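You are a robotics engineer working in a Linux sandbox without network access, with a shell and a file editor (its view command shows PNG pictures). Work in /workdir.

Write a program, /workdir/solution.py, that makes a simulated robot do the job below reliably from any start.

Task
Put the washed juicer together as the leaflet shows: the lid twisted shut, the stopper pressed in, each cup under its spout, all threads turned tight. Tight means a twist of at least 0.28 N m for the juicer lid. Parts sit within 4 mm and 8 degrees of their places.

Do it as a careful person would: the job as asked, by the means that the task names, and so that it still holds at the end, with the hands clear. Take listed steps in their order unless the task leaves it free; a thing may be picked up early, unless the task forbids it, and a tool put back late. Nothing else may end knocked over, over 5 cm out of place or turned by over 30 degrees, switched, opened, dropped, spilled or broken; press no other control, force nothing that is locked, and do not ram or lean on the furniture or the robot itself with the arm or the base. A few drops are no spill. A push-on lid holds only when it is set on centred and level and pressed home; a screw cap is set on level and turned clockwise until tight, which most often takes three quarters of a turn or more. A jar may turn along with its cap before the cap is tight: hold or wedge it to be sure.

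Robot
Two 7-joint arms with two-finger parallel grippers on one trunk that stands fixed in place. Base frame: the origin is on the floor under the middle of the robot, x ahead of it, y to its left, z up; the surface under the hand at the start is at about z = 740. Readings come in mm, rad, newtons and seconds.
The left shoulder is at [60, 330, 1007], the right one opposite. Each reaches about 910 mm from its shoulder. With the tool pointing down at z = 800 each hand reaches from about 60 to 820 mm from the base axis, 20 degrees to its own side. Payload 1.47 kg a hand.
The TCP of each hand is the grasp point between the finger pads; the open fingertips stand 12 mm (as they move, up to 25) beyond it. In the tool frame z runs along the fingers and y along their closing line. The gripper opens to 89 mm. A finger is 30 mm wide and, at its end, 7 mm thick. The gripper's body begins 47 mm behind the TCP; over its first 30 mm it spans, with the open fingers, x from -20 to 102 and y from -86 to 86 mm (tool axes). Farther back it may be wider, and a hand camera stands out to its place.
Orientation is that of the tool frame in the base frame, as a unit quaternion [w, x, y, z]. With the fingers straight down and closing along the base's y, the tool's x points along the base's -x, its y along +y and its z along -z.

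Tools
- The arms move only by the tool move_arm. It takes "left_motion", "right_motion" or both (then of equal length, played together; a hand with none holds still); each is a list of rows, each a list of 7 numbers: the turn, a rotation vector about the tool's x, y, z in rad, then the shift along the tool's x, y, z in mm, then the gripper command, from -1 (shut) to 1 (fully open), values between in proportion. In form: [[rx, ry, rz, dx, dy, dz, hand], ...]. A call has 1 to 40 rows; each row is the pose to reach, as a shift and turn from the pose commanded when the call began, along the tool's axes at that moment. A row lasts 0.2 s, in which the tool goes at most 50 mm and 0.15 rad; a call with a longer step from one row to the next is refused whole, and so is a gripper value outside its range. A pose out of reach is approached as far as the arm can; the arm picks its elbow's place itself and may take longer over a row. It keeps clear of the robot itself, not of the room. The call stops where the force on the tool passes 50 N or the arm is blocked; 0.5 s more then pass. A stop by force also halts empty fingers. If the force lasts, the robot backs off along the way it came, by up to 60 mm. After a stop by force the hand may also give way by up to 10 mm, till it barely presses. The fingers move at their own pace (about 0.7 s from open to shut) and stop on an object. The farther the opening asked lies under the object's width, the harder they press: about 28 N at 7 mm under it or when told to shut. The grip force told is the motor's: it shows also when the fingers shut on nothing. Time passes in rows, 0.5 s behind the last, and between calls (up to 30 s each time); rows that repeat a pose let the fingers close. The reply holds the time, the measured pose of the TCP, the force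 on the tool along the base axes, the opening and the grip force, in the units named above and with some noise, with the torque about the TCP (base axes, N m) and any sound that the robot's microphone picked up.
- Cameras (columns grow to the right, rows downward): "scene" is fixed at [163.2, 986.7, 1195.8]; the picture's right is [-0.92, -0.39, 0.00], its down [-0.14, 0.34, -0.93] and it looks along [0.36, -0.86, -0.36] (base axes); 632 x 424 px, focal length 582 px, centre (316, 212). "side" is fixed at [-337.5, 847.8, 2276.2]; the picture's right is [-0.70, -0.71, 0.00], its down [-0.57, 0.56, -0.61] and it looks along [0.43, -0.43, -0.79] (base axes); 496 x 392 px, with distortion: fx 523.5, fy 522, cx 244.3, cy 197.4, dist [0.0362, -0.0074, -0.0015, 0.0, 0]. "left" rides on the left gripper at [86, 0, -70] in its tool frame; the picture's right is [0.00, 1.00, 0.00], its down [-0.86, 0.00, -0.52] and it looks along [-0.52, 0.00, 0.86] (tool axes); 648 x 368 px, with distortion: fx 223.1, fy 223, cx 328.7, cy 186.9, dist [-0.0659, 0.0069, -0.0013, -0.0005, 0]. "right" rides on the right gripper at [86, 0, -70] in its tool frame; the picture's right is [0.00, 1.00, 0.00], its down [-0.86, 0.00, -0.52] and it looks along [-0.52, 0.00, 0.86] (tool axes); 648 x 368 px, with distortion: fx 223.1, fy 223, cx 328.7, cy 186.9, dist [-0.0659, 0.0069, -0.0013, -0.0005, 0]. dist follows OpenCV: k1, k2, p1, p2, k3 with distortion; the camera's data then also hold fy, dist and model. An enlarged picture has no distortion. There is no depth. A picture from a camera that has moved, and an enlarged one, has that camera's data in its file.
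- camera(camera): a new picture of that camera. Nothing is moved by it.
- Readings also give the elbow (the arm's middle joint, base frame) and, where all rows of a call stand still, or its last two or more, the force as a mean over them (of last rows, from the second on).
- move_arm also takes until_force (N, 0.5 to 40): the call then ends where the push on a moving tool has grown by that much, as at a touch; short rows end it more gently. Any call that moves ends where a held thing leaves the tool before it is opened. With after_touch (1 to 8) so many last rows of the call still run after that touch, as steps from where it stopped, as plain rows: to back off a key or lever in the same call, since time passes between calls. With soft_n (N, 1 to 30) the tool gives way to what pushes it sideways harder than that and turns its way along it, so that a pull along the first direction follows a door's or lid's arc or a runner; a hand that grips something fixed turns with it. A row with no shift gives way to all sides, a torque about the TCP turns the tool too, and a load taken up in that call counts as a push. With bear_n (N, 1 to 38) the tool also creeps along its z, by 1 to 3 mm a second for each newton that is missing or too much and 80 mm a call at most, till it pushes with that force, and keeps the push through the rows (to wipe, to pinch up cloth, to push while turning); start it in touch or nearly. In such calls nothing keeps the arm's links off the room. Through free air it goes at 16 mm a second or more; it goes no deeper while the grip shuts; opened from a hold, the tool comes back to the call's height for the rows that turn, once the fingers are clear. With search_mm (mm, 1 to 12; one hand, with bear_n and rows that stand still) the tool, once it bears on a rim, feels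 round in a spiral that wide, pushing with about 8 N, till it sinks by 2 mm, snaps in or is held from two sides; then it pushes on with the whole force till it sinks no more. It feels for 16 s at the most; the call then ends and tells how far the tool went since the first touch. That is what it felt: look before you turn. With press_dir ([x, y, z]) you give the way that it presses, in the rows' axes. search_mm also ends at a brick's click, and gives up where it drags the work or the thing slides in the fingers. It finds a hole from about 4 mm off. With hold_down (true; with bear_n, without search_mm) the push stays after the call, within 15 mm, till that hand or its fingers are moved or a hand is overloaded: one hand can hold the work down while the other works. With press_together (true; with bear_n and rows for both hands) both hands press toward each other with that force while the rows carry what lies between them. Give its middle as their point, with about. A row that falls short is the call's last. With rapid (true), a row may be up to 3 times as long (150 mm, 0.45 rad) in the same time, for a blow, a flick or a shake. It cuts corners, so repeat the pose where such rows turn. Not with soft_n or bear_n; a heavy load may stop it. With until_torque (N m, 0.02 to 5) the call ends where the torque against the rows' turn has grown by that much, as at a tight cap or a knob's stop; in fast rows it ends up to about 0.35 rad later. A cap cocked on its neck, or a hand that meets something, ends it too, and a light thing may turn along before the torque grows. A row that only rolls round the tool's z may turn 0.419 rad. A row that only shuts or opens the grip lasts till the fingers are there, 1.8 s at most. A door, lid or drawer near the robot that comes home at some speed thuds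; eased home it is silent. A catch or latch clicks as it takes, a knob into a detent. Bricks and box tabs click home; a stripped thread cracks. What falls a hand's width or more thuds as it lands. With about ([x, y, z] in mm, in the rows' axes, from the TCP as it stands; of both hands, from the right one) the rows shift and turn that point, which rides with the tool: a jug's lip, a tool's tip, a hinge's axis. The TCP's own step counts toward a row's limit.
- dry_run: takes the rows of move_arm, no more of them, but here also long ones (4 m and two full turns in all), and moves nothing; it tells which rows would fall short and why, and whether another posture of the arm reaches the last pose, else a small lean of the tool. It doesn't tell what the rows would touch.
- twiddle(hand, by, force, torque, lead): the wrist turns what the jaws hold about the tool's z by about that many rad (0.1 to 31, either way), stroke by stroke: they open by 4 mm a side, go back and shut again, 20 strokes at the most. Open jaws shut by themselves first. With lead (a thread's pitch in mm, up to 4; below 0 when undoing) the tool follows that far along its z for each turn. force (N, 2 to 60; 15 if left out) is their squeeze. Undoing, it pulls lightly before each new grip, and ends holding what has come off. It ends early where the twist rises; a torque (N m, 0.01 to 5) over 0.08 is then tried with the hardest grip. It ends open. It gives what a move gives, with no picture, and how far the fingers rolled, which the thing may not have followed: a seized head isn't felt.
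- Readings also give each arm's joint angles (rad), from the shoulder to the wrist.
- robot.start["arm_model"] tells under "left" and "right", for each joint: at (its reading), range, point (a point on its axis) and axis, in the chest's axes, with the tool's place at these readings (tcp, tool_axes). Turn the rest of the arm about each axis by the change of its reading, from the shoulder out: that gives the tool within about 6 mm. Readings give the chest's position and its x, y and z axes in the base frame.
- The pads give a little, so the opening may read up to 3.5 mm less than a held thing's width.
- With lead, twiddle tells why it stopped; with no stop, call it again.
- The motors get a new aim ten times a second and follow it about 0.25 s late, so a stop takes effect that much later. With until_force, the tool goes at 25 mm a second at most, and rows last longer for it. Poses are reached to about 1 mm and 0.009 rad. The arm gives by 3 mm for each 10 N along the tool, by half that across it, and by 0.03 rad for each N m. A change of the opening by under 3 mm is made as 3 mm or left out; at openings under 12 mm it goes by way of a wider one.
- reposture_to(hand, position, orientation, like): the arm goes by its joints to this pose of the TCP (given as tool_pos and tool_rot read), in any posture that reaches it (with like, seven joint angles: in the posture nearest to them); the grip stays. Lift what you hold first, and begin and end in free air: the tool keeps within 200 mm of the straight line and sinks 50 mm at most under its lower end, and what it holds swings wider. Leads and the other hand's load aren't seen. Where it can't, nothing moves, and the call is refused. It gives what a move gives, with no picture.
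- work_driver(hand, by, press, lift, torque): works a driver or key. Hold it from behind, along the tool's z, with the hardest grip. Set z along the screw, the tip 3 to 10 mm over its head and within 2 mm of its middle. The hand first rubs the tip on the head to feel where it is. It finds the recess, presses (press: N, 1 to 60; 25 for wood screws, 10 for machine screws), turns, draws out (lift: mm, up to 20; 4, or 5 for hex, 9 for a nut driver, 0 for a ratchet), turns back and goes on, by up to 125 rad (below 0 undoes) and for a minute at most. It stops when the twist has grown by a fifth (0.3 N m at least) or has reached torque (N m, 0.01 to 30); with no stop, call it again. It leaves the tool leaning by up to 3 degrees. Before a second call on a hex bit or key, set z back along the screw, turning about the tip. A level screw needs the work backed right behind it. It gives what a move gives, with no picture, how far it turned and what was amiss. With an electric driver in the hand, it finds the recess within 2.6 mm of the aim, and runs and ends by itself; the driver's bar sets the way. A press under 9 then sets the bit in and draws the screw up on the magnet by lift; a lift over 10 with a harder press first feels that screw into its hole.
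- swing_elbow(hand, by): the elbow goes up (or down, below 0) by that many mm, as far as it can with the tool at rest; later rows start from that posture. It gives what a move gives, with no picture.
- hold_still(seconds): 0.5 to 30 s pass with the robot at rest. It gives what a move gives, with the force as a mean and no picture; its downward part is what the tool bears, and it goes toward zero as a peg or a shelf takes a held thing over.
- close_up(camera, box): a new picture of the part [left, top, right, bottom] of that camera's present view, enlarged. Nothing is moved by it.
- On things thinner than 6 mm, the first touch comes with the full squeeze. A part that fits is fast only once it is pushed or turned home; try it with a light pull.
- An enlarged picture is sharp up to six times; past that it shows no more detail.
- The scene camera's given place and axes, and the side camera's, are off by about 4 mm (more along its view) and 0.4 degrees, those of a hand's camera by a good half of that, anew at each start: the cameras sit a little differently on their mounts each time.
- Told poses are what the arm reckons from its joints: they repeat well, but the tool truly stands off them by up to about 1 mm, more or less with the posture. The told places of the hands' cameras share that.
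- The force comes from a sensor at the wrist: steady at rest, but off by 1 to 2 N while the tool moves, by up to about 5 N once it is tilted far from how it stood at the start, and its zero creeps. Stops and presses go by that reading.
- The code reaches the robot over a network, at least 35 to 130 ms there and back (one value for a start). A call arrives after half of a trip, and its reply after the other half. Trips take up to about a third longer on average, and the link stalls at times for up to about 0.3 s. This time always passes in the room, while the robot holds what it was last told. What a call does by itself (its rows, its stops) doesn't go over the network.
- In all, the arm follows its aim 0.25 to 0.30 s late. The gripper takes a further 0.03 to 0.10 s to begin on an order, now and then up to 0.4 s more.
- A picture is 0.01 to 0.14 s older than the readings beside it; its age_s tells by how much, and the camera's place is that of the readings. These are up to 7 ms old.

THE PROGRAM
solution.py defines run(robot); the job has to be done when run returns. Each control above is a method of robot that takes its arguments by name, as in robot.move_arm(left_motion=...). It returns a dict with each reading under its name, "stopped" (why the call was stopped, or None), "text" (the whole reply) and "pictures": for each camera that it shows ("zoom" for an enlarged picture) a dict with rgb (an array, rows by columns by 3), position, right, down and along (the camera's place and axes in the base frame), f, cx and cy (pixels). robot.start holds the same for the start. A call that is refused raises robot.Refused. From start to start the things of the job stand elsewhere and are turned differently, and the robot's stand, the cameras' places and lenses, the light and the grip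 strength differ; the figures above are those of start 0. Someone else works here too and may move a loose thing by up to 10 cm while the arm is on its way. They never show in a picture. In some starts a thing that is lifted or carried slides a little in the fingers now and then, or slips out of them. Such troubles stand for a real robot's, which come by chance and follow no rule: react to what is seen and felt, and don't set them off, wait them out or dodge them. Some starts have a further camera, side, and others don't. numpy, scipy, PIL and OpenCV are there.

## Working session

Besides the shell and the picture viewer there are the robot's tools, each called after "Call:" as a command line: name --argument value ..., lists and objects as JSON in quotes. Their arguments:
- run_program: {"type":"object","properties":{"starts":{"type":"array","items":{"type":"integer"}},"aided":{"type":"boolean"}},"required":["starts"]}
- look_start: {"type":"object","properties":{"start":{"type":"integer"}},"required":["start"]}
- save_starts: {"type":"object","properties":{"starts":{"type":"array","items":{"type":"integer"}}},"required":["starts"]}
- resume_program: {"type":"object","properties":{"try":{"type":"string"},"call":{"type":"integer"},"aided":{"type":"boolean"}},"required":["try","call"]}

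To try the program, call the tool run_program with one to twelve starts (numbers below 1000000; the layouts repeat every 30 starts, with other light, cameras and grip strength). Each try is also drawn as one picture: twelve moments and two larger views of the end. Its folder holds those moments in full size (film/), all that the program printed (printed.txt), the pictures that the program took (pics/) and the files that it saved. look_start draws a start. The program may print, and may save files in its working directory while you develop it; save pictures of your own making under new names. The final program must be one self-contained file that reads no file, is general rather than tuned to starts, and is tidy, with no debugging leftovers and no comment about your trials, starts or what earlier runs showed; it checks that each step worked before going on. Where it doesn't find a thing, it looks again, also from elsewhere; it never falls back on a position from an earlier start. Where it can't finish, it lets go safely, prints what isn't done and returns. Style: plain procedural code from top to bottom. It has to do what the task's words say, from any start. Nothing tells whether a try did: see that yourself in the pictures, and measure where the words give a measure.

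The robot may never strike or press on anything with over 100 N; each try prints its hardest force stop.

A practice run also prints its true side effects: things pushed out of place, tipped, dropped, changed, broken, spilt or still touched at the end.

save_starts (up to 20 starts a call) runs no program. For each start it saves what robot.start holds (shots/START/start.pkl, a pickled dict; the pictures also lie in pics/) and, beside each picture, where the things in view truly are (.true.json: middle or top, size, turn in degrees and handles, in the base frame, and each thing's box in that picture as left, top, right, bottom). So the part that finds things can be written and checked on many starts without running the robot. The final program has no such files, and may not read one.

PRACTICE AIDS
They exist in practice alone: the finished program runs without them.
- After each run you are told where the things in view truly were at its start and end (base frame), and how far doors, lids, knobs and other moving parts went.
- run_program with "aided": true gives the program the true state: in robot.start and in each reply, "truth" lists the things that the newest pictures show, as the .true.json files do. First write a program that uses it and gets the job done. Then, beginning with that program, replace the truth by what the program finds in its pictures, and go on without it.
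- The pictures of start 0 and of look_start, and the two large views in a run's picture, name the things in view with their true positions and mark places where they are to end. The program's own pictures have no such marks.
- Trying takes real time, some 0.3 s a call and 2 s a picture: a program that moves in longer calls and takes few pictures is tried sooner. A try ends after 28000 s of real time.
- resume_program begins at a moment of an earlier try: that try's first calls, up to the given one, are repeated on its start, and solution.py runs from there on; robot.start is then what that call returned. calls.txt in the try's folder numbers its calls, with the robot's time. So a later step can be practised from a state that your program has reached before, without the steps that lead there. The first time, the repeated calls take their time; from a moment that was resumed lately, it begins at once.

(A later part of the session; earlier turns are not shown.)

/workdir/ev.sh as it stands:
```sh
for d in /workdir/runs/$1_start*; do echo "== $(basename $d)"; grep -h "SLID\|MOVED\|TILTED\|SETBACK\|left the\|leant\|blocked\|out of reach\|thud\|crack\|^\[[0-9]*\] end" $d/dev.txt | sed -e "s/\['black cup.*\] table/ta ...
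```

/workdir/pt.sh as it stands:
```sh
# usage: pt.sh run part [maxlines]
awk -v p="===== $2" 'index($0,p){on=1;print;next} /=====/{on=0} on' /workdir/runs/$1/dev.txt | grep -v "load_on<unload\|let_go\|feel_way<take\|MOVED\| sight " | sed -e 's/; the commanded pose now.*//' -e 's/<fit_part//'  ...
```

Call:
run_program --starts '[10,11,12,13,14,15,16,17,18,19,20,21]' --aided true

```text
start 10: the program ran to its end; ended at 922 s after 647 calls; force stops 0; side effects: none; picture: runs/020_start10/film.png
truly, at the start (base frame, mm): juicer motor middle [638.0, 100.0, 825.0], turned -93.0 degrees; black pulp cup middle [487.0, 315.0, 794.0], turned -88.0 degrees; white juice cup middle [486.0, -300.0, 794.0], turned -90.0 degrees; juicing bowl middle [696.0, 412.0, 777.0], turned -88.0 degrees; orange shaft seal middle [606.0, -105.0, 748.0], turned -90.0 degrees; white wiper cage middle [708.0, -132.0, 776.0], turned -90.0 degrees; juicer strainer middle [711.0, -280.0, 782.0], turned -90.0 degrees; brown auger middle [584.0, 339.0, 784.0], turned -88.0 degrees; black hopper middle [505.0, -130.0, 765.0], turned -90.0 degrees; red pusher middle [590.0, -300.0, 790.0], turned -90.0 degrees; orange pulp gate middle [563.0, -227.0, 762.0], turned -90.0 degrees; juicer lid middle [512.0, 470.0, 798.0], turned -88.0 degrees; orange juice stopper middle [596.0, -170.0, 757.0], turned -90.0 degrees; green tray middle [608.0, -205.0, 748.0], turned -90.0 degrees
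truly, at the end (base frame, mm): juicer motor middle [639.0, 100.0, 825.0], turned -93.0 degrees; black pulp cup middle [644.0, 205.0, 800.0], turned -150.0 degrees; white juice cup middle [634.0, -4.0, 800.0], turned -33.0 degrees; juicing bowl middle [639.0, 100.0, 898.0], turned -92.0 degrees; orange shaft seal middle [639.0, 100.0, 881.0], turned -72.0 degrees; white wiper cage middle [639.0, 99.0, 909.0], turned -93.0 degrees; juicer strainer middle [638.0, 98.0, 915.0], turned -78.0 degrees; brown auger middle [638.0, 100.0, 927.0], turned -93.0 degrees; black hopper middle [638.0, 100.0, 1034.0], turned -48.0 degrees; red pusher middle [638.0, 100.0, 1024.0], turned -4.0 degrees; orange pulp gate middle [642.0, 199.0, 907.0], turned -92.0 degrees; juicer lid middle [639.0, 100.0, 975.0], turned 71.0 degrees; orange juice stopper middle [635.0, 2.0, 905.0], turned -76.0 degrees; tea towel middle [200.0, -575.0, 999.0], its own corners [[416.0, -569.0, 847.0], [-3.0, -563.0, 833.0], [-12.0, -582.0, 852.0], [395.0, -591.0, 835.0]], 6% lying open
The juicer is put together.

start 11: the program ran to its end; ended at 870 s after 637 calls; force stops 0; side effects: none; picture: runs/020_start11/film.png
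truly, at the start (base frame, mm): juicer motor middle [644.0, 101.0, 825.0], turned -92.0 degrees; black pulp cup middle [488.0, 333.0, 794.0], turned -90.0 degrees; white juice cup middle [486.0, -300.0, 794.0], turned -90.0 degrees; juicing bowl middle [700.0, 425.0, 777.0], turned -90.0 degrees; orange shaft seal middle [606.0, -105.0, 748.0], turned -90.0 degrees; white wiper cage middle [708.0, -132.0, 776.0], turned -90.0 degrees; juicer strainer middle [711.0, -280.0, 782.0], turned -90.0 degrees; brown auger middle [586.0, 355.0, 784.0], turned -90.0 degrees; black hopper middle [505.0, -130.0, 765.0], turned -90.0 degrees; red pusher middle [590.0, -300.0, 790.0], turned -90.0 degrees; orange pulp gate middle [563.0, -227.0, 762.0], turned -90.0 degrees; juicer lid middle [518.0, 488.0, 798.0], turned -90.0 degrees; orange juice stopper middle [596.0, -170.0, 757.0], turned -90.0 degrees; blue tray middle [608.0, 425.0, 746.0], turned -90.0 degrees; green tray middle [608.0, -205.0, 748.0], turned -90.0 degrees; tea towel middle [200.0, -575.0, 999.0], its own corners [[415.0, -569.0, 847.0], [-3.0, -563.0, 833.0], [-12.0, -582.0, 852.0], [395.0, -591.0, 835.0]], 6% lying open
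truly, at the end (base frame, mm): juicer motor middle [644.0, 101.0, 825.0], turned -92.0 degrees; black pulp cup middle [649.0, 204.0, 800.0], turned -153.0 degrees; white juice cup middle [641.0, -4.0, 800.0], turned -33.0 degrees; juicing bowl middle [644.0, 100.0, 898.0], turned -94.0 degrees; orange shaft seal middle [644.0, 100.0, 881.0], turned -125.0 degrees; white wiper cage middle [644.0, 100.0, 909.0], turned -93.0 degrees; juicer strainer middle [645.0, 99.0, 915.0], turned -79.0 degrees; brown auger middle [645.0, 101.0, 927.0], turned -89.0 degrees; black hopper middle [644.0, 101.0, 1034.0], turned -49.0 degrees; red pusher middle [644.0, 102.0, 1024.0], turned -9.0 degrees; orange pulp gate middle [651.0, 199.0, 907.0], turned -95.0 degrees; juicer lid middle [644.0, 100.0, 975.0], turned 63.0 degrees; orange juice stopper middle [636.0, 3.0, 906.0], turned -74.0 degrees; tea towel middle [200.0, -575.0, 999.0], its own corners [[415.0, -569.0, 847.0], [-3.0, -563.0, 833.0], [-12.0, -582.0, 852.0], [395.0, -591.0, 835.0]], 6% lying open
The juicer is put together.

start 12: the program ran to its end; ended at 882 s after 641 calls; force stops 0; side effects: none; picture: runs/020_start12/film.png
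truly, at the start (base frame, mm): juicer motor middle [546.0, -30.0, 825.0], turned -89.0 degrees; black pulp cup middle [388.0, 183.0, 794.0], turned -90.0 degrees; white juice cup middle [387.0, -443.0, 794.0], turned -93.0 degrees; juicing bowl middle [600.0, 275.0, 777.0], turned -90.0 degrees; orange shaft seal middle [517.0, -254.0, 748.0], turned -93.0 degrees; white wiper cage middle [617.0, -287.0, 776.0], turned -93.0 degrees; juicer strainer middle [613.0, -434.0, 782.0], turned -93.0 degrees; brown auger middle [486.0, 205.0, 784.0], turned -90.0 degrees; black hopper middle [415.0, -274.0, 765.0], turned -93.0 degrees; red pusher middle [491.0, -448.0, 790.0], turned -93.0 degrees; orange pulp gate middle [468.0, -374.0, 762.0], turned -93.0 degrees; juicer lid middle [418.0, 338.0, 798.0], turned -90.0 degrees; orange juice stopper middle [504.0, -319.0, 757.0], turned -93.0 degrees; green tray middle [514.0, -354.0, 748.0], turned -93.0 degrees; blue tray middle [508.0, 275.0, 746.0], turned -90.0 degrees; tea towel middle [100.0, -725.0, 999.0], its own corners [[315.0, -719.0, 847.0], [-103.0, -713.0, 833.0], [-112.0, -732.0, 852.0], [295.0, -741.0, 835.0]], 6% lying open
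truly, at the end (base frame, mm): juicer motor middle [546.0, -30.0, 825.0], turned -89.0 degrees; black pulp cup middle [545.0, 75.0, 800.0], turned -119.0 degrees; white juice cup middle [549.0, -134.0, 800.0], turned -17.0 degrees; juicing bowl middle [547.0, -30.0, 898.0], turned -90.0 degrees; orange shaft seal middle [547.0, -31.0, 881.0], turned -63.0 degrees; white wiper cage middle [548.0, -30.0, 909.0], turned -100.0 degrees; juicer strainer middle [548.0, -30.0, 915.0], turned -49.0 degrees; brown auger middle [546.0, -30.0, 927.0], turned -89.0 degrees; black hopper middle [548.0, -30.0, 1034.0], turned -62.0 degrees; red pusher middle [548.0, -30.0, 1024.0], turned -31.0 degrees; orange pulp gate middle [547.0, 69.0, 907.0], turned -91.0 degrees; juicer lid middle [547.0, -30.0, 975.0], turned 55.0 degrees; orange juice stopper middle [546.0, -128.0, 905.0], turned -78.0 degrees; tea towel middle [100.0, -725.0, 999.0], its own corners [[315.0, -719.0, 847.0], [-103.0, -713.0, 833.0], [-112.0, -732.0, 852.0], [295.0, -741.0, 835.0]], 6% lying open
The juicer is put together.

start 13: the program ran to its end; ended at 844 s after 649 calls; force stops 0; side effects: none; picture: runs/020_start13/film.png
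truly, at the start (base frame, mm): juicer motor middle [606.0, -3.0, 825.0], turned -89.0 degrees; black pulp cup middle [447.0, 215.0, 794.0], turned -90.0 degrees; white juice cup middle [436.0, -400.0, 794.0], turned -90.0 degrees; juicing bowl middle [660.0, 306.0, 777.0], turned -90.0 degrees; orange shaft seal middle [556.0, -205.0, 748.0], turned -90.0 degrees; white wiper cage middle [658.0, -232.0, 776.0], turned -90.0 degrees; juicer strainer middle [661.0, -380.0, 782.0], turned -90.0 degrees; brown auger middle [546.0, 236.0, 784.0], turned -90.0 degrees; black hopper middle [455.0, -230.0, 765.0], turned -90.0 degrees; red pusher middle [540.0, -400.0, 790.0], turned -90.0 degrees; orange pulp gate middle [513.0, -327.0, 762.0], turned -90.0 degrees; juicer lid middle [478.0, 370.0, 798.0], turned -90.0 degrees; orange juice stopper middle [546.0, -270.0, 757.0], turned -90.0 degrees; green tray middle [558.0, -305.0, 748.0], turned -90.0 degrees
truly, at the end (base frame, mm): juicer motor middle [606.0, -3.0, 825.0], turned -89.0 degrees; black pulp cup middle [603.0, 101.0, 800.0], turned -135.0 degrees; white juice cup middle [607.0, -108.0, 800.0], turned -15.0 degrees; juicing bowl middle [606.0, -3.0, 898.0], turned -91.0 degrees; orange shaft seal middle [606.0, -3.0, 881.0], turned -62.0 degrees; white wiper cage middle [606.0, -2.0, 909.0], turned -93.0 degrees; juicer strainer middle [607.0, -3.0, 915.0], turned -31.0 degrees; brown auger middle [606.0, -2.0, 927.0], turned -86.0 degrees; black hopper middle [606.0, -3.0, 1034.0], turned -61.0 degrees; red pusher middle [606.0, -2.0, 1024.0], turned 30.0 degrees; orange pulp gate middle [608.0, 95.0, 907.0], turned -92.0 degrees; juicer lid middle [606.0, -3.0, 975.0], turned 70.0 degrees;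 orange juice stopper middle [604.0, -102.0, 904.0], turned -85.0 degrees; tea towel middle [150.0, -675.0, 999.0], its own corners [[366.0, -669.0, 847.0], [-53.0, -663.0, 833.0], [-62.0, -682.0, 852.0], [345.0, -691.0, 835.0]], 6% lying open
The juicer is put together.

start 14: the program ran to its end; ended at 885 s after 658 calls; force stops 0; side effects: none; picture: runs/020_start14/film.png
truly, at the start (base frame, mm): juicer motor middle [553.0, 66.0, 825.0], turned -85.0 degrees; black pulp cup middle [388.0, 283.0, 794.0], turned -90.0 degrees; white juice cup middle [386.0, -350.0, 794.0], turned -90.0 degrees; juicing bowl middle [600.0, 375.0, 777.0], turned -90.0 degrees; orange shaft seal middle [506.0, -155.0, 748.0], turned -90.0 degrees; white wiper cage middle [608.0, -182.0, 776.0], turned -90.0 degrees; juicer strainer middle [611.0, -330.0, 782.0], turned -90.0 degrees; brown auger middle [486.0, 305.0, 784.0], turned -90.0 degrees; black hopper middle [405.0, -180.0, 765.0], turned -90.0 degrees; red pusher middle [490.0, -350.0, 790.0], turned -90.0 degrees; orange pulp gate middle [463.0, -277.0, 762.0], turned -90.0 degrees; juicer lid middle [418.0, 438.0, 798.0], turned -90.0 degrees; orange juice stopper middle [496.0, -220.0, 757.0], turned -90.0 degrees; green tray middle [508.0, -255.0, 748.0], turned -90.0 degrees; blue tray middle [508.0, 375.0, 746.0], turned -90.0 degrees
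truly, at the end (base frame, mm): juicer motor middle [554.0, 66.0, 825.0], turned -85.0 degrees; black pulp cup middle [543.0, 171.0, 800.0], turned -130.0 degrees; white juice cup middle [563.0, -38.0, 800.0], turned -25.0 degrees; juicing bowl middle [555.0, 66.0, 898.0], turned -84.0 degrees; orange shaft seal middle [555.0, 66.0, 881.0], turned -51.0 degrees; white wiper cage middle [554.0, 66.0, 909.0], turned -85.0 degrees; juicer strainer middle [554.0, 66.0, 915.0], turned -23.0 degrees; brown auger middle [554.0, 66.0, 927.0], turned -84.0 degrees; black hopper middle [555.0, 65.0, 1034.0], turned -83.0 degrees; red pusher middle [556.0, 64.0, 1024.0], turned -66.0 degrees; orange pulp gate middle [544.0, 164.0, 907.0], turned -83.0 degrees; juicer lid middle [555.0, 66.0, 975.0], turned 63.0 degrees; orange juice stopper middle [565.0, -32.0, 905.0], turned -68.0 degrees; tea towel middle [100.0, -625.0, 999.0], its own corners [[316.0, -619.0, 847.0], [-103.0, -613.0, 833.0], [-112.0, -632.0, 852.0], [295.0, -641.0, 835.0]], 6% lying open
The juicer is put together.

start 15: the program ran to its end; ended at 954 s after 675 calls; force stops 0; side effects: none; picture: runs/020_start15/film.png
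truly, at the start (base frame, mm): juicer motor middle [605.0, 63.0, 825.0], turned -88.0 degrees; black pulp cup middle [440.0, 282.0, 794.0], turned -89.0 degrees; white juice cup middle [436.0, -350.0, 794.0], turned -90.0 degrees; juicing bowl middle [651.0, 376.0, 777.0], turned -89.0 degrees; orange shaft seal middle [556.0, -155.0, 748.0], turned -90.0 degrees; white wiper cage middle [658.0, -182.0, 776.0], turned -90.0 degrees; juicer strainer middle [661.0, -330.0, 782.0], turned -90.0 degrees; brown auger middle [538.0, 305.0, 784.0], turned -89.0 degrees; black hopper middle [455.0, -180.0, 765.0], turned -90.0 degrees; red pusher middle [540.0, -350.0, 790.0], turned -90.0 degrees; orange pulp gate middle [513.0, -277.0, 762.0], turned -90.0 degrees; juicer lid middle [468.0, 437.0, 798.0], turned -89.0 degrees; orange juice stopper middle [546.0, -220.0, 757.0], turned -90.0 degrees; green tray middle [558.0, -255.0, 748.0], turned -90.0 degrees
truly, at the end (base frame, mm): juicer motor middle [605.0, 63.0, 825.0], turned -88.0 degrees; black pulp cup middle [603.0, 167.0, 800.0], turned -149.0 degrees; white juice cup middle [608.0, -43.0, 800.0], turned -29.0 degrees; juicing bowl middle [605.0, 63.0, 898.0], turned -86.0 degrees; orange shaft seal middle [605.0, 63.0, 881.0], turned -59.0 degrees; white wiper cage middle [605.0, 64.0, 909.0], turned -87.0 degrees; juicer strainer middle [606.0, 64.0, 915.0], turned -102.0 degrees; brown auger middle [604.0, 63.0, 927.0], turned -89.0 degrees; black hopper middle [605.0, 65.0, 1034.0], turned -58.0 degrees; red pusher middle [606.0, 64.0, 1024.0], turned -102.0 degrees; orange pulp gate middle [599.0, 162.0, 907.0], turned -87.0 degrees; juicer lid middle [605.0, 63.0, 975.0], turned 60.0 degrees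; orange juice stopper middle [611.0, -34.0, 905.0], turned -70.0 degrees; tea towel middle [150.0, -625.0, 999.0], its own corners [[365.0, -619.0, 847.0], [-53.0, -613.0, 833.0], [-62.0, -632.0, 852.0], [345.0, -641.0, 835.0]], 6% lying open
The juicer is put together.

start 16: the program ran to its end; ended at 867 s after 625 calls; force stops 0; side effects: none; picture: runs/020_start16/film.png
truly, at the start (base frame, mm): juicer motor middle [546.0, 99.0, 825.0], turned -86.0 degrees; black pulp cup middle [388.0, 333.0, 794.0], turned -90.0 degrees; white juice cup middle [386.0, -300.0, 794.0], turned -90.0 degrees; juicing bowl middle [600.0, 425.0, 777.0], turned -90.0 degrees; orange shaft seal middle [506.0, -105.0, 748.0], turned -90.0 degrees; white wiper cage middle [608.0, -132.0, 776.0], turned -90.0 degrees; juicer strainer middle [611.0, -280.0, 782.0], turned -90.0 degrees; brown auger middle [486.0, 355.0, 784.0], turned -90.0 degrees; black hopper middle [405.0, -130.0, 765.0], turned -90.0 degrees; red pusher middle [490.0, -300.0, 790.0], turned -90.0 degrees; orange pulp gate middle [463.0, -227.0, 762.0], turned -90.0 degrees; juicer lid middle [418.0, 488.0, 798.0], turned -90.0 degrees; orange juice stopper middle [496.0, -170.0, 757.0], turned -90.0 degrees; green tray middle [508.0, -205.0, 748.0], turned -90.0 degrees; blue tray middle [508.0, 425.0, 746.0], turned -90.0 degrees
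truly, at the end (base frame, mm): juicer motor middle [547.0, 100.0, 825.0], turned -86.0 degrees; black pulp cup middle [540.0, 204.0, 800.0], turned -146.0 degrees; white juice cup middle [554.0, -4.0, 800.0], turned -26.0 degrees; juicing bowl middle [547.0, 99.0, 898.0], turned -87.0 degrees; orange shaft seal middle [547.0, 99.0, 881.0], turned -60.0 degrees; white wiper cage middle [547.0, 99.0, 909.0], turned -87.0 degrees; juicer strainer middle [548.0, 100.0, 915.0], turned -87.0 degrees; brown auger middle [547.0, 100.0, 927.0], turned -94.0 degrees; black hopper middle [546.0, 99.0, 1034.0], turned -58.0 degrees; red pusher middle [547.0, 100.0, 1024.0], turned -101.0 degrees; orange pulp gate middle [542.0, 198.0, 907.0], turned -88.0 degrees; juicer lid middle [547.0, 99.0, 975.0], turned 46.0 degrees; orange juice stopper middle [551.0, 1.0, 905.0], turned -71.0 degrees; tea towel middle [100.0, -575.0, 999.0], its own corners [[316.0, -569.0, 847.0], [-103.0, -563.0, 833.0], [-112.0, -582.0, 852.0], [295.0, -591.0, 835.0]], 6% lying open
The juicer is put together.

start 17: the program ran to its end; ended at 991 s after 701 calls; force stops 0; side effects: none; picture: runs/020_start17/film.png
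truly, at the start (base frame, mm): juicer motor middle [657.0, 61.0, 825.0], turned -74.0 degrees; black pulp cup middle [488.0, 283.0, 794.0], turned -90.0 degrees; white juice cup middle [486.0, -350.0, 794.0], turned -90.0 degrees; juicing bowl middle [700.0, 375.0, 777.0], turned -90.0 degrees; orange shaft seal middle [606.0, -155.0, 748.0], turned -90.0 degrees; white wiper cage middle [708.0, -182.0, 776.0], turned -90.0 degrees; juicer strainer middle [711.0, -330.0, 782.0], turned -90.0 degrees; brown auger middle [586.0, 305.0, 784.0], turned -90.0 degrees; black hopper middle [505.0, -180.0, 765.0], turned -90.0 degrees; red pusher middle [590.0, -350.0, 790.0], turned -90.0 degrees; orange pulp gate middle [563.0, -277.0, 762.0], turned -90.0 degrees; juicer lid middle [518.0, 438.0, 798.0], turned -90.0 degrees; orange juice stopper middle [596.0, -220.0, 757.0], turned -90.0 degrees; green tray middle [608.0, -255.0, 748.0], turned -90.0 degrees; blue tray middle [608.0, 375.0, 746.0], turned -90.0 degrees
truly, at the end (base frame, mm): juicer motor middle [657.0, 61.0, 825.0], turned -75.0 degrees; black pulp cup middle [629.0, 162.0, 800.0], turned -135.0 degrees; white juice cup middle [684.0, -38.0, 800.0], turned -14.0 degrees; juicing bowl middle [658.0, 61.0, 898.0], turned -76.0 degrees; orange shaft seal middle [658.0, 61.0, 881.0], turned -50.0 degrees; white wiper cage middle [658.0, 60.0, 909.0], turned -77.0 degrees; juicer strainer middle [659.0, 60.0, 915.0], turned -92.0 degrees; brown auger middle [657.0, 61.0, 927.0], turned -75.0 degrees; black hopper middle [658.0, 61.0, 1034.0], turned -105.0 degrees; red pusher middle [659.0, 62.0, 1024.0], turned -111.0 degrees; orange pulp gate middle [634.0, 157.0, 907.0], turned -77.0 degrees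; juicer lid middle [658.0, 61.0, 975.0], turned 72.0 degrees; orange juice stopper middle [681.0, -34.0, 905.0], turned -75.0 degrees; tea towel middle [200.0, -625.0, 999.0], its own corners [[416.0, -619.0, 847.0], [-3.0, -613.0, 833.0], [-12.0, -632.0, 852.0], [395.0, -641.0, 835.0]], 6% lying open
lid: the lid is not where it was
The juicer is put together.

start 18: the program ran to its end; ended at 951 s after 671 calls; force stops 0; side effects: none; picture: runs/020_start18/film.png
truly, at the start (base frame, mm): juicer motor middle [642.0, 69.0, 825.0], turned -85.0 degrees; black pulp cup middle [488.0, 283.0, 794.0], turned -90.0 degrees; white juice cup middle [486.0, -350.0, 794.0], turned -90.0 degrees; juicing bowl middle [700.0, 375.0, 777.0], turned -90.0 degrees; orange shaft seal middle [606.0, -155.0, 748.0], turned -90.0 degrees; white wiper cage middle [708.0, -182.0, 776.0], turned -90.0 degrees; juicer strainer middle [711.0, -330.0, 782.0], turned -90.0 degrees; brown auger middle [586.0, 305.0, 784.0], turned -90.0 degrees; black hopper middle [505.0, -180.0, 765.0], turned -90.0 degrees; red pusher middle [590.0, -350.0, 790.0], turned -90.0 degrees; orange pulp gate middle [563.0, -277.0, 762.0], turned -90.0 degrees; juicer lid middle [518.0, 438.0, 798.0], turned -90.0 degrees; orange juice stopper middle [596.0, -220.0, 757.0], turned -90.0 degrees; blue tray middle [608.0, 375.0, 746.0], turned -90.0 degrees
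truly, at the end (base frame, mm): juicer motor middle [642.0, 69.0, 825.0], turned -85.0 degrees; black pulp cup middle [632.0, 172.0, 800.0], turned -145.0 degrees; white juice cup middle [651.0, -33.0, 800.0], turned -25.0 degrees; juicing bowl middle [641.0, 68.0, 898.0], turned -86.0 degrees; orange shaft seal middle [641.0, 68.0, 881.0], turned -41.0 degrees; white wiper cage middle [641.0, 69.0, 909.0], turned -86.0 degrees; juicer strainer middle [640.0, 69.0, 915.0], turned -26.0 degrees; brown auger middle [642.0, 69.0, 927.0], turned -82.0 degrees; black hopper middle [641.0, 69.0, 1034.0], turned -57.0 degrees; red pusher middle [643.0, 69.0, 1024.0], turned -100.0 degrees; orange pulp gate middle [635.0, 167.0, 907.0], turned -86.0 degrees; juicer lid middle [641.0, 68.0, 975.0], turned 63.0 degrees; orange juice stopper middle [648.0, -29.0, 905.0], turned -84.0 degrees; tea towel middle [200.0, -625.0, 999.0], its own corners [[416.0, -619.0, 847.0], [-3.0, -613.0, 833.0], [-12.0, -632.0, 852.0], [395.0, -641.0, 835.0]], 6% lying open
lid: it slipped out of the fingers
The juicer is put together.

start 19: the program ran to its end; ended at 877 s after 614 calls; force stops 0; side effects: none; picture: runs/020_start19/film.png
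truly, at the start (base frame, mm): juicer motor middle [541.0, 106.0, 825.0], turned -94.0 degrees; black pulp cup middle [393.0, 328.0, 794.0], turned -90.0 degrees; white juice cup middle [386.0, -300.0, 794.0], turned -90.0 degrees; juicing bowl middle [605.0, 419.0, 777.0], turned -90.0 degrees; orange shaft seal middle [506.0, -105.0, 748.0], turned -90.0 degrees; white wiper cage middle [608.0, -132.0, 776.0], turned -90.0 degrees; juicer strainer middle [611.0, -280.0, 782.0], turned -90.0 degrees; brown auger middle [491.0, 350.0, 784.0], turned -90.0 degrees; black hopper middle [405.0, -130.0, 765.0], turned -90.0 degrees; red pusher middle [490.0, -300.0, 790.0], turned -90.0 degrees; orange pulp gate middle [463.0, -227.0, 762.0], turned -90.0 degrees; juicer lid middle [424.0, 483.0, 798.0], turned -90.0 degrees; orange juice stopper middle [496.0, -170.0, 757.0], turned -90.0 degrees; green tray middle [508.0, -205.0, 748.0], turned -90.0 degrees
truly, at the end (base frame, mm): juicer motor middle [542.0, 106.0, 825.0], turned -94.0 degrees; black pulp cup middle [549.0, 211.0, 800.0], turned -154.0 degrees; white juice cup middle [534.0, 2.0, 800.0], turned -34.0 degrees; juicing bowl middle [542.0, 106.0, 898.0], turned -96.0 degrees; orange shaft seal middle [542.0, 106.0, 881.0], turned -42.0 degrees; white wiper cage middle [542.0, 105.0, 909.0], turned -96.0 degrees; juicer strainer middle [542.0, 106.0, 915.0], turned -81.0 degrees; brown auger middle [541.0, 107.0, 927.0], turned -92.0 degrees; black hopper middle [542.0, 107.0, 1034.0], turned -96.0 degrees; red pusher middle [543.0, 107.0, 1024.0], turned -122.0 degrees; orange pulp gate middle [551.0, 205.0, 907.0], turned -97.0 degrees; juicer lid middle [542.0, 106.0, 975.0], turned 52.0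 degrees; orange juice stopper middle [532.0, 8.0, 905.0], turned -76.0 degrees; tea towel middle [100.0, -575.0, 999.0], its own corners [[316.0, -569.0, 847.0], [-103.0, -563.0, 833.0], [-112.0, -582.0, 852.0], [295.0, -591.0, 835.0]], 6% lying open
The juicer is put together.

start 20: the program ran to its end; ended at 919 s after 631 calls; force stops 0; side effects: none; picture: runs/020_start20/film.png
truly, at the start (base frame, mm): juicer motor middle [599.0, 127.0, 825.0], turned -90.0 degrees; black pulp cup middle [438.0, 333.0, 794.0], turned -90.0 degrees; white juice cup middle [433.0, -297.0, 794.0], turned -95.0 degrees; juicing bowl middle [650.0, 425.0, 777.0], turned -90.0 degrees; orange shaft seal middle [570.0, -114.0, 748.0], turned -95.0 degrees; white wiper cage middle [669.0, -150.0, 776.0], turned -95.0 degrees; juicer strainer middle [659.0, -298.0, 782.0], turned -95.0 degrees; brown auger middle [536.0, 355.0, 784.0], turned -90.0 degrees; black hopper middle [467.0, -129.0, 765.0], turned -95.0 degrees; red pusher middle [536.0, -307.0, 790.0], turned -95.0 degrees; orange pulp gate middle [516.0, -231.0, 762.0], turned -95.0 degrees; juicer lid middle [468.0, 488.0, 798.0], turned -90.0 degrees; orange juice stopper middle [554.0, -178.0, 757.0], turned -95.0 degrees; green tray middle [563.0, -214.0, 748.0], turned -95.0 degrees; blue tray middle [558.0, 425.0, 746.0], turned -90.0 degrees
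truly, at the end (base frame, mm): juicer motor middle [600.0, 127.0, 825.0], turned -90.0 degrees; black pulp cup middle [600.0, 230.0, 800.0], turned -151.0 degrees; white juice cup middle [600.0, 23.0, 800.0], turned -29.0 degrees; juicing bowl middle [600.0, 126.0, 898.0], turned -92.0 degrees; orange shaft seal middle [600.0, 126.0, 881.0], turned -65.0 degrees; white wiper cage middle [599.0, 127.0, 909.0], turned -94.0 degrees; juicer strainer middle [598.0, 127.0, 915.0], turned -47.0 degrees; brown auger middle [600.0, 127.0, 927.0], turned -88.0 degrees; black hopper middle [599.0, 127.0, 1034.0], turned -53.0 degrees; red pusher middle [600.0, 127.0, 1024.0], turned -111.0 degrees; orange pulp gate middle [603.0, 225.0, 907.0], turned -92.0 degrees; juicer lid middle [600.0, 126.0, 975.0], turned 71.0 degrees; orange juice stopper middle [596.0, 28.0, 905.0], turned -82.0 degrees; tea towel middle [150.0, -575.0, 999.0], its own corners [[366.0, -569.0, 847.0], [-53.0, -563.0, 833.0], [-62.0, -582.0, 852.0], [345.0, -591.0, 835.0]], 6% lying open
The juicer is put together.

start 21: the program ran to its end; ended at 969 s after 665 calls; force stops 0; side effects: none; picture: runs/020_start21/film.png
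truly, at the start (base frame, mm): juicer motor middle [602.0, 109.0, 825.0], turned -89.0 degrees; black pulp cup middle [444.0, 330.0, 794.0], turned -91.0 degrees; white juice cup middle [439.0, -304.0, 794.0], turned -91.0 degrees; juicing bowl middle [658.0, 419.0, 777.0], turned -91.0 degrees; orange shaft seal middle [561.0, -111.0, 748.0], turned -91.0 degrees; white wiper cage middle [663.0, -139.0, 776.0], turned -91.0 degrees; juicer strainer middle [664.0, -287.0, 782.0], turned -91.0 degrees; brown auger middle [542.0, 351.0, 784.0], turned -91.0 degrees; black hopper middle [460.0, -135.0, 765.0], turned -91.0 degrees; red pusher middle [543.0, -305.0, 790.0], turned -91.0 degrees; orange pulp gate middle [517.0, -232.0, 762.0], turned -91.0 degrees; juicer lid middle [477.0, 485.0, 798.0], turned -91.0 degrees; orange juice stopper middle [550.0, -176.0, 757.0], turned -91.0 degrees; green tray middle [562.0, -211.0, 748.0], turned -91.0 degrees
truly, at the end (base frame, mm): juicer motor middle [603.0, 109.0, 825.0], turned -89.0 degrees; black pulp cup middle [601.0, 213.0, 800.0], turned -149.0 degrees; white juice cup middle [606.0, 6.0, 800.0], turned -28.0 degrees; juicing bowl middle [603.0, 109.0, 898.0], turned -90.0 degrees; orange shaft seal middle [603.0, 109.0, 881.0], turned -74.0 degrees; white wiper cage middle [603.0, 109.0, 909.0], turned -91.0 degrees; juicer strainer middle [604.0, 110.0, 915.0], turned -90.0 degrees; brown auger middle [603.0, 110.0, 927.0], turned -89.0 degrees; black hopper middle [602.0, 108.0, 1034.0], turned -103.0 degrees; red pusher middle [602.0, 109.0, 1024.0], turned -101.0 degrees; orange pulp gate middle [603.0, 207.0, 907.0], turned -90.0 degrees; juicer lid middle [603.0, 109.0, 975.0], turned 54.0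 degrees; orange juice stopper middle [602.0, 11.0, 905.0], turned -74.0 degrees; tea towel middle [150.0, -575.0, 999.0], its own corners [[365.0, -569.0, 847.0], [-53.0, -563.0, 833.0], [-62.0, -582.0, 852.0], [345.0, -591.0, 835.0]], 6% lying open
white cup: the white cup is not where it was
The juicer is put together.
```

```bash
cd /workdir; sh ev.sh 020 200; ls runs/020_start18; sh pt.sh 020_start18 lid 60
```

```text
== 020_start10
[63] MOVED black cup [10.  4.  0.] to [497. 319. 744.] tilt 1 last seen at call 62 during black cup follow<travel<sight
[64] MOVED black cup [18.  7.  0.] to [515. 326. 744.] tilt 0 last seen at call 63 during black cup sight<take<fit_part
[584] MOVED gate [-5.  1.  0.] to [642. 199. 889.] tilt 0 last seen at call 583 during hopper bear<insert<fit_part
[584] MOVED stopper [5. 0. 0.] to [636.   2. 892.] tilt 0 last seen at call 583 during hopper bear<insert<fit_part
[647] end table 739.8326383887551 elbow {'left': (446.2, 41), 'right': (360.1, 645)}
== 020_start11
[257] SLID stopper tool frame [-0.2 -0.1 -5.5  1. ] base [-0.8 -0.4  5.5] z 905.0 bear<insert<fit_part
[356] SLID cage tool frame [-2.8 -0.3  1.   2. ] base [-2.3 -0.9 -1.7] z 984.0 check_load<insert<fit_part
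[473] SLID lid tool frame [0.3 0.9 3.7 0. ] base [ 0.5 -0.8 -3.7] z 972.0 follow<travel<insert
[637] end table 739.7797507476238 elbow {'left': (406.0, 34), 'right': (367.0, 301)}
== 020_start12
[261] SLID stopper tool frame [-0.5  1.2 -2.7  0. ] base [-0.2 -1.3  2.7] z 905.0 unload<insert<fit_part
[641] end table 739.6615080035454 elbow {'left': (444.0, 62), 'right': (386.8, 639)}
== 020_start13
[208] SLID seal tool frame [ 0.1  0.2 -3.1 -1. ] base [ 0.2 -0.1  3.1] z 961.0 follow<travel<insert
[277] SLID stopper tool frame [-1.6  0.3 -3.5  0. ] base [-1.5 -0.7  3.5] z 905.0 bear<insert<fit_part
[649] end table 739.831066042886 elbow {'left': (470.0, 52), 'right': (419.0, 26)}
== 020_start14
[588] MOVED gate [-5. -1.  0.] to [543. 164. 889.] tilt 0 last seen at call 587 during hopper bear<insert<fit_part
[658] end table 739.6512108081475 elbow {'left': (408.0, 59), 'right': (404.9, 658)}
== 020_start15
[263] SLID stopper tool frame [-1.   0.5 -3.5  0. ] base [-0.6 -1.   3.5] z 905.0 bear<insert<fit_part
[613] MOVED gate [-6.  1.  0.] to [599. 162. 889.] tilt 0 last seen at call 612 during hopper bear<insert<fit_part
[613] MOVED stopper [6. 1. 0.] to [611. -35. 892.] tilt 0 last seen at call 612 during hopper bear<insert<fit_part
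[675] end table 740.3441309259138 elbow {'left': (441.0, 35), 'right': (356.0, 582)}
== 020_start16
[625] end table 740.1574858457742 elbow {'left': (396.2, 35), 'right': (363.9, 543)}
== 020_start17
[262] SLID stopper tool frame [-1.2 -0.1 -3.5  0. ] base [-1.4 -0.7  3.3] z 905.0 bear<insert<fit_part
[361] SLID cage tool frame [-5.4 -2.1  6.7  5. ] base [-4.4 -1.5 -7.6] z 972.0 follow<travel<insert
[367] SLID cage tool frame [-6.2 -2.2  1.6  5. ] base [-4.8 -4.  -2.6] z 985.0 follow<travel<insert
[440] SLID auger tool frame [-0.5  0.   5.2  0. ] base [-0.1 -0.  -5.2] z 979.0 follow<travel<insert
[500] MOVED lid [ -1. -53.   1.] to [517. 385. 745.] tilt 1 last seen at call 499 during lid follow<travel<take
[501] SETBACK lid the lid is not where it was
[502] MOVED lid [ -1. -32.   0.] to [516. 351. 744.] tilt 0 last seen at call 501 during lid follow<travel<rest
[701] end table 740.2828758686888 elbow {'left': (458.2, 36), 'right': (356.1, 626)}
== 020_start18
[261] SLID stopper tool frame [-2.1 -0.7 -4.9  2. ] base [-2.7 -0.3  4.6] z 905.0 bear<insert<fit_part
[471] SLID lid tool frame [-11.6   4.  154.9   0. ] base [   2.5   -3.  -155.3] z 798.0 follow<travel<insert
[471] follow<travel<insert left {} foot 899.2 F [-0.3  0.1  0. ] Tz -0.01 op 36.1 stopped in row 4 (left hand): the held thing left the tool
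[471] SETBACK lid it slipped out of the fingers
[671] end table 739.300526888991 elbow {'left': (451.2, 36), 'right': (372.9, 641)}
== 020_start19
[459] SLID lid tool frame [ 0.  -0.4  5.9  0. ] base [-0.   0.4 -5.9] z 1040.0 follow<travel<insert
[614] end table 739.9663486003741 elbow {'left': (388.1, 57), 'right': (420.0, 586)}
== 020_start20
[402] SLID strainer tool frame [-14.2  -2.7   5.    8. ] base [ -6.1 -11.9  -7.4] z 989.0 follow<travel<insert
[408] SLID strainer tool frame [ 0.1  3.5 -3.4 -1. ] base [ 3.2 -1.3  3.4] z 925.0 feel_way<insert<fit_part
[409] SLID strainer tool frame [ 3.   5.1 -5.9  4. ] base [5.1 0.4 6.6] z 920.0 bear<insert<fit_part
[631] end table 740.2752845446539 elbow {'left': (419.1, 61), 'right': (408.0, 136)}
== 020_start21
[102] MOVED white cup [31.  3.  0.] to [ 470. -301.  744.] tilt 0 last seen at call 101 during white cup follow<travel<take
[103] SETBACK white cup the white cup is not where it was
[136] SLID white cup tool frame [-0.1 -0.6  5.1  0. ] base [-0.4  0.5 -5.1] z 904.0 follow<travel<insert
[182] SLID bowl tool frame [-0.9 -0.1  4.8 -1. ] base [-0.9 -0.  -4.8] z 950.0 follow<travel<insert
[286] SLID stopper tool frame [-0.6 -0.6 -2.9  2. ] base [-1.1  0.1  2.8] z 905.0 load_on<unload<insert
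[435] SLID strainer tool frame [-1.  -0.2  3.5  1. ] base [-0.5  0.2 -3.6] z 988.0 check_load<insert<fit_part
[665] end table 739.9928017851945 elbow {'left': (423.9, 36), 'right': (411.0, 665)}
calls.txt
dev.txt
film
film.png
log.pkl
pics
printed.txt
solution.py
[457] ===== lid t=636
[457] plan left heading 15 tilt 5 turn 315 cost 1.0
[462] plan left heading 15 tilt 5 turn 315 cost 1.0
[465] #158 take lid mark 0.47 chg [-0.1 0.1 0.4 0. 0. 0. ] err [-0.5 -0.1 -0.3] yaw 0.0 lean 0.0
[471] SLID lid tool frame [-11.6 4. 154.9 0. ] base [ 2.5 -3. -155.3] z 798.0 follow<travel<insert
[471] follow<travel<insert left {} foot 899.2 F [-0.3 0.1 0. ] Tz -0.01 op 36.1 stopped in row 4 (left: the held thing left the tool; the commanded pose is now the measur
[471] SETBACK lid it slipped out of the fingers
[488] ===== lid t=682
[488] plan left heading 15 tilt 5 turn 315 cost 1.0
[491] plan left heading 15 tilt 5 turn 315 cost 1.0
[494] #160 take lid mark 0.48 chg [-0. -0.1 0.2 0. 0. 0. ] err [-0. 0. -0.4] yaw -1.0 lean 0.0
[507] #161 check_load lid mark 0.49 chg [-0.4 -0.2 -0.1 -0. 1.2 -0. ] err [0.3 0.3 0.4] yaw -0.8 lean 1.4
[507] #163 check_load lid mark 0.33 chg [-1.5 -0.2 -1.2 0. 1.7 0. ] err [-0.3 0.7 -6.5] yaw -0.8 lean 1.9
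[507] #165 check_load lid mark 0.28 chg [ 0.4 -0.2 0.5 0. -0.7 0. ] err [ 0.8 0.1 -16.1] yaw -0.8 lean 0.5
[507] #167 check_load lid mark 0.25 chg [-0.2 -0.2 -0.5 0. -0.8 0. ] err [ 0.4 0.3 -23.2] yaw -0.8 lean 0.6
[507] #169 check_load lid mark 0.23 chg [-1.4 -0. 1. -0.1 -1.3 -0. ] err [ -0.4 0.4 -32.8] yaw -0.8 lean 1.1
[508] #170 find_stack motor mark 0.45 chg [ 0.5 1.1 0. 0. 0. -0.4] err [-0.1 0.5 -0.7] yaw -0.1 lean 0.0
[509] #171 find_stack motor mark 0.43 chg [-0.1 0.1 0. 0. 0. 0. ] err [-0.2 0.6 -0.7] yaw -0.1 lean 0.0
[513] feel_way<insert left {until_force: 6} foot 941.8 F [-0.4 -0.1 -1.6] Tz 0.00 op 44.8 
[514] #173 check_load lid mark 0.59 chg [ 0.6 0. -3.8 -0.1 -1.9 -0. ] err [-0.8 0.7 -0.4] yaw -0.8 lean 1.7
[514] #175 check_load lid mark 0.34 chg [-1.8 0.2 -0.8 -0. -1.5 -0. ] err [ -2.4 1.2 -11.6] yaw -0.8 lean 1.3
[514] #177 check_load lid mark 0.29 chg [-0.5 -0. 0.1 -0.1 -1.6 -0. ] err [ -0.9 0.7 -20.3] yaw -0.8 lean 1.4
[514] #179 check_load lid mark 0.25 chg [-1.3 0. -0.3 0. -1.5 0. ] err [ -1.4 0.9 -28. ] yaw -0.8 lean 1.3
[518] load_on<insert left foot 934.9 F [-0.5 -0.4 -1.3] Tz 0.00
[519] feel_way<insert left {until_force: 3} foot 926.1 F [-0.4 -0.7 -1.9] Tz -0.02 op 44.8 stopped in row 8 (left: touch
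[521] load_on<screw_down left foot 926.1 F [-0.6 -0.5 -2.6] Tz -0.01
[522] bear<screw_down left {bear_n: 5, until_torque: 0.26} foot 924.5 F [-1.7 0. 3.6] Tz 0.07 op 44.8 
[528] bear<screw_down left {bear_n: 5, until_torque: 0.26} foot 923.0 F [-0.6 -0.1 3. ] Tz 0.07 op 44.8 
[536] bear<screw_down left {bear_n: 5, until_torque: 0.26} foot 922.2 F [-1.7 0.4 3.3] Tz 0.05 op 44.8 
[552] bear<screw_down left {bear_n: 5, until_torque: 0.26} foot 922.8 F [-0.4 -0.9 0.1] Tz 0.00 op 44.8 stopped in row 26 (left: the torque grew by the amount asked; the 
[553] load_on<twist_on<tighten left foot 922.8 F [-0.3 -0.7 0.1] Tz -0.02
[555] load_on<twist_on<tighten left foot 922.8 F [-1. -0.7 0.2] Tz 0.26
[557] load_on<twist_on<tighten left foot 922.8 F [-0.8 -0.5 0.3] Tz 0.26
[559] load_on<twist_on<tighten left foot 922.8 F [-1. -0.6 0.1] Tz 0.30
[561] load_on<twist_on<tighten left foot 922.7 F [-0.9 -0.5 0.2] Tz 0.30
[563] load_on<twist_on<tighten left foot 922.7 F [-1. -0.4 0.2] Tz 0.27
[565] load_on<twist_on<tighten left foot 922.7 F [-0.9 -0.4 0.1] Tz 0.33
[567] load_on<twist_on<tighten left foot 922.7 F [-0.9 -0.4 0.2] Tz 0.34
[569] load_on<twist_on<tighten left foot 922.7 F [-0.9 -0.2 0.2] Tz 0.22
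[571] load_on<twist_on<tighten left foot 922.7 F [-1. -0.2 0.2] Tz 0.35
[579] #181 find_stack motor mark 0.37 chg [ 0.1 -0.6 0. 0. 0. -1.3] err [-0.1 0.1 -0.7] yaw -1.4 lean 0.0
[580] #182 find_stack motor mark 0.33 chg [-0.3 -0.6 0. 0. 0. -0. ] err [-0.3 -0.5 -0.7] yaw -1.4 lean 0.0
[580] #183 check_seat lid mark 0.55 chg [0.4 0.7 0.6 0.1 0.1 0. ] err [-0.4 0.6 -0.1] yaw 115.2 lean 0.1
```

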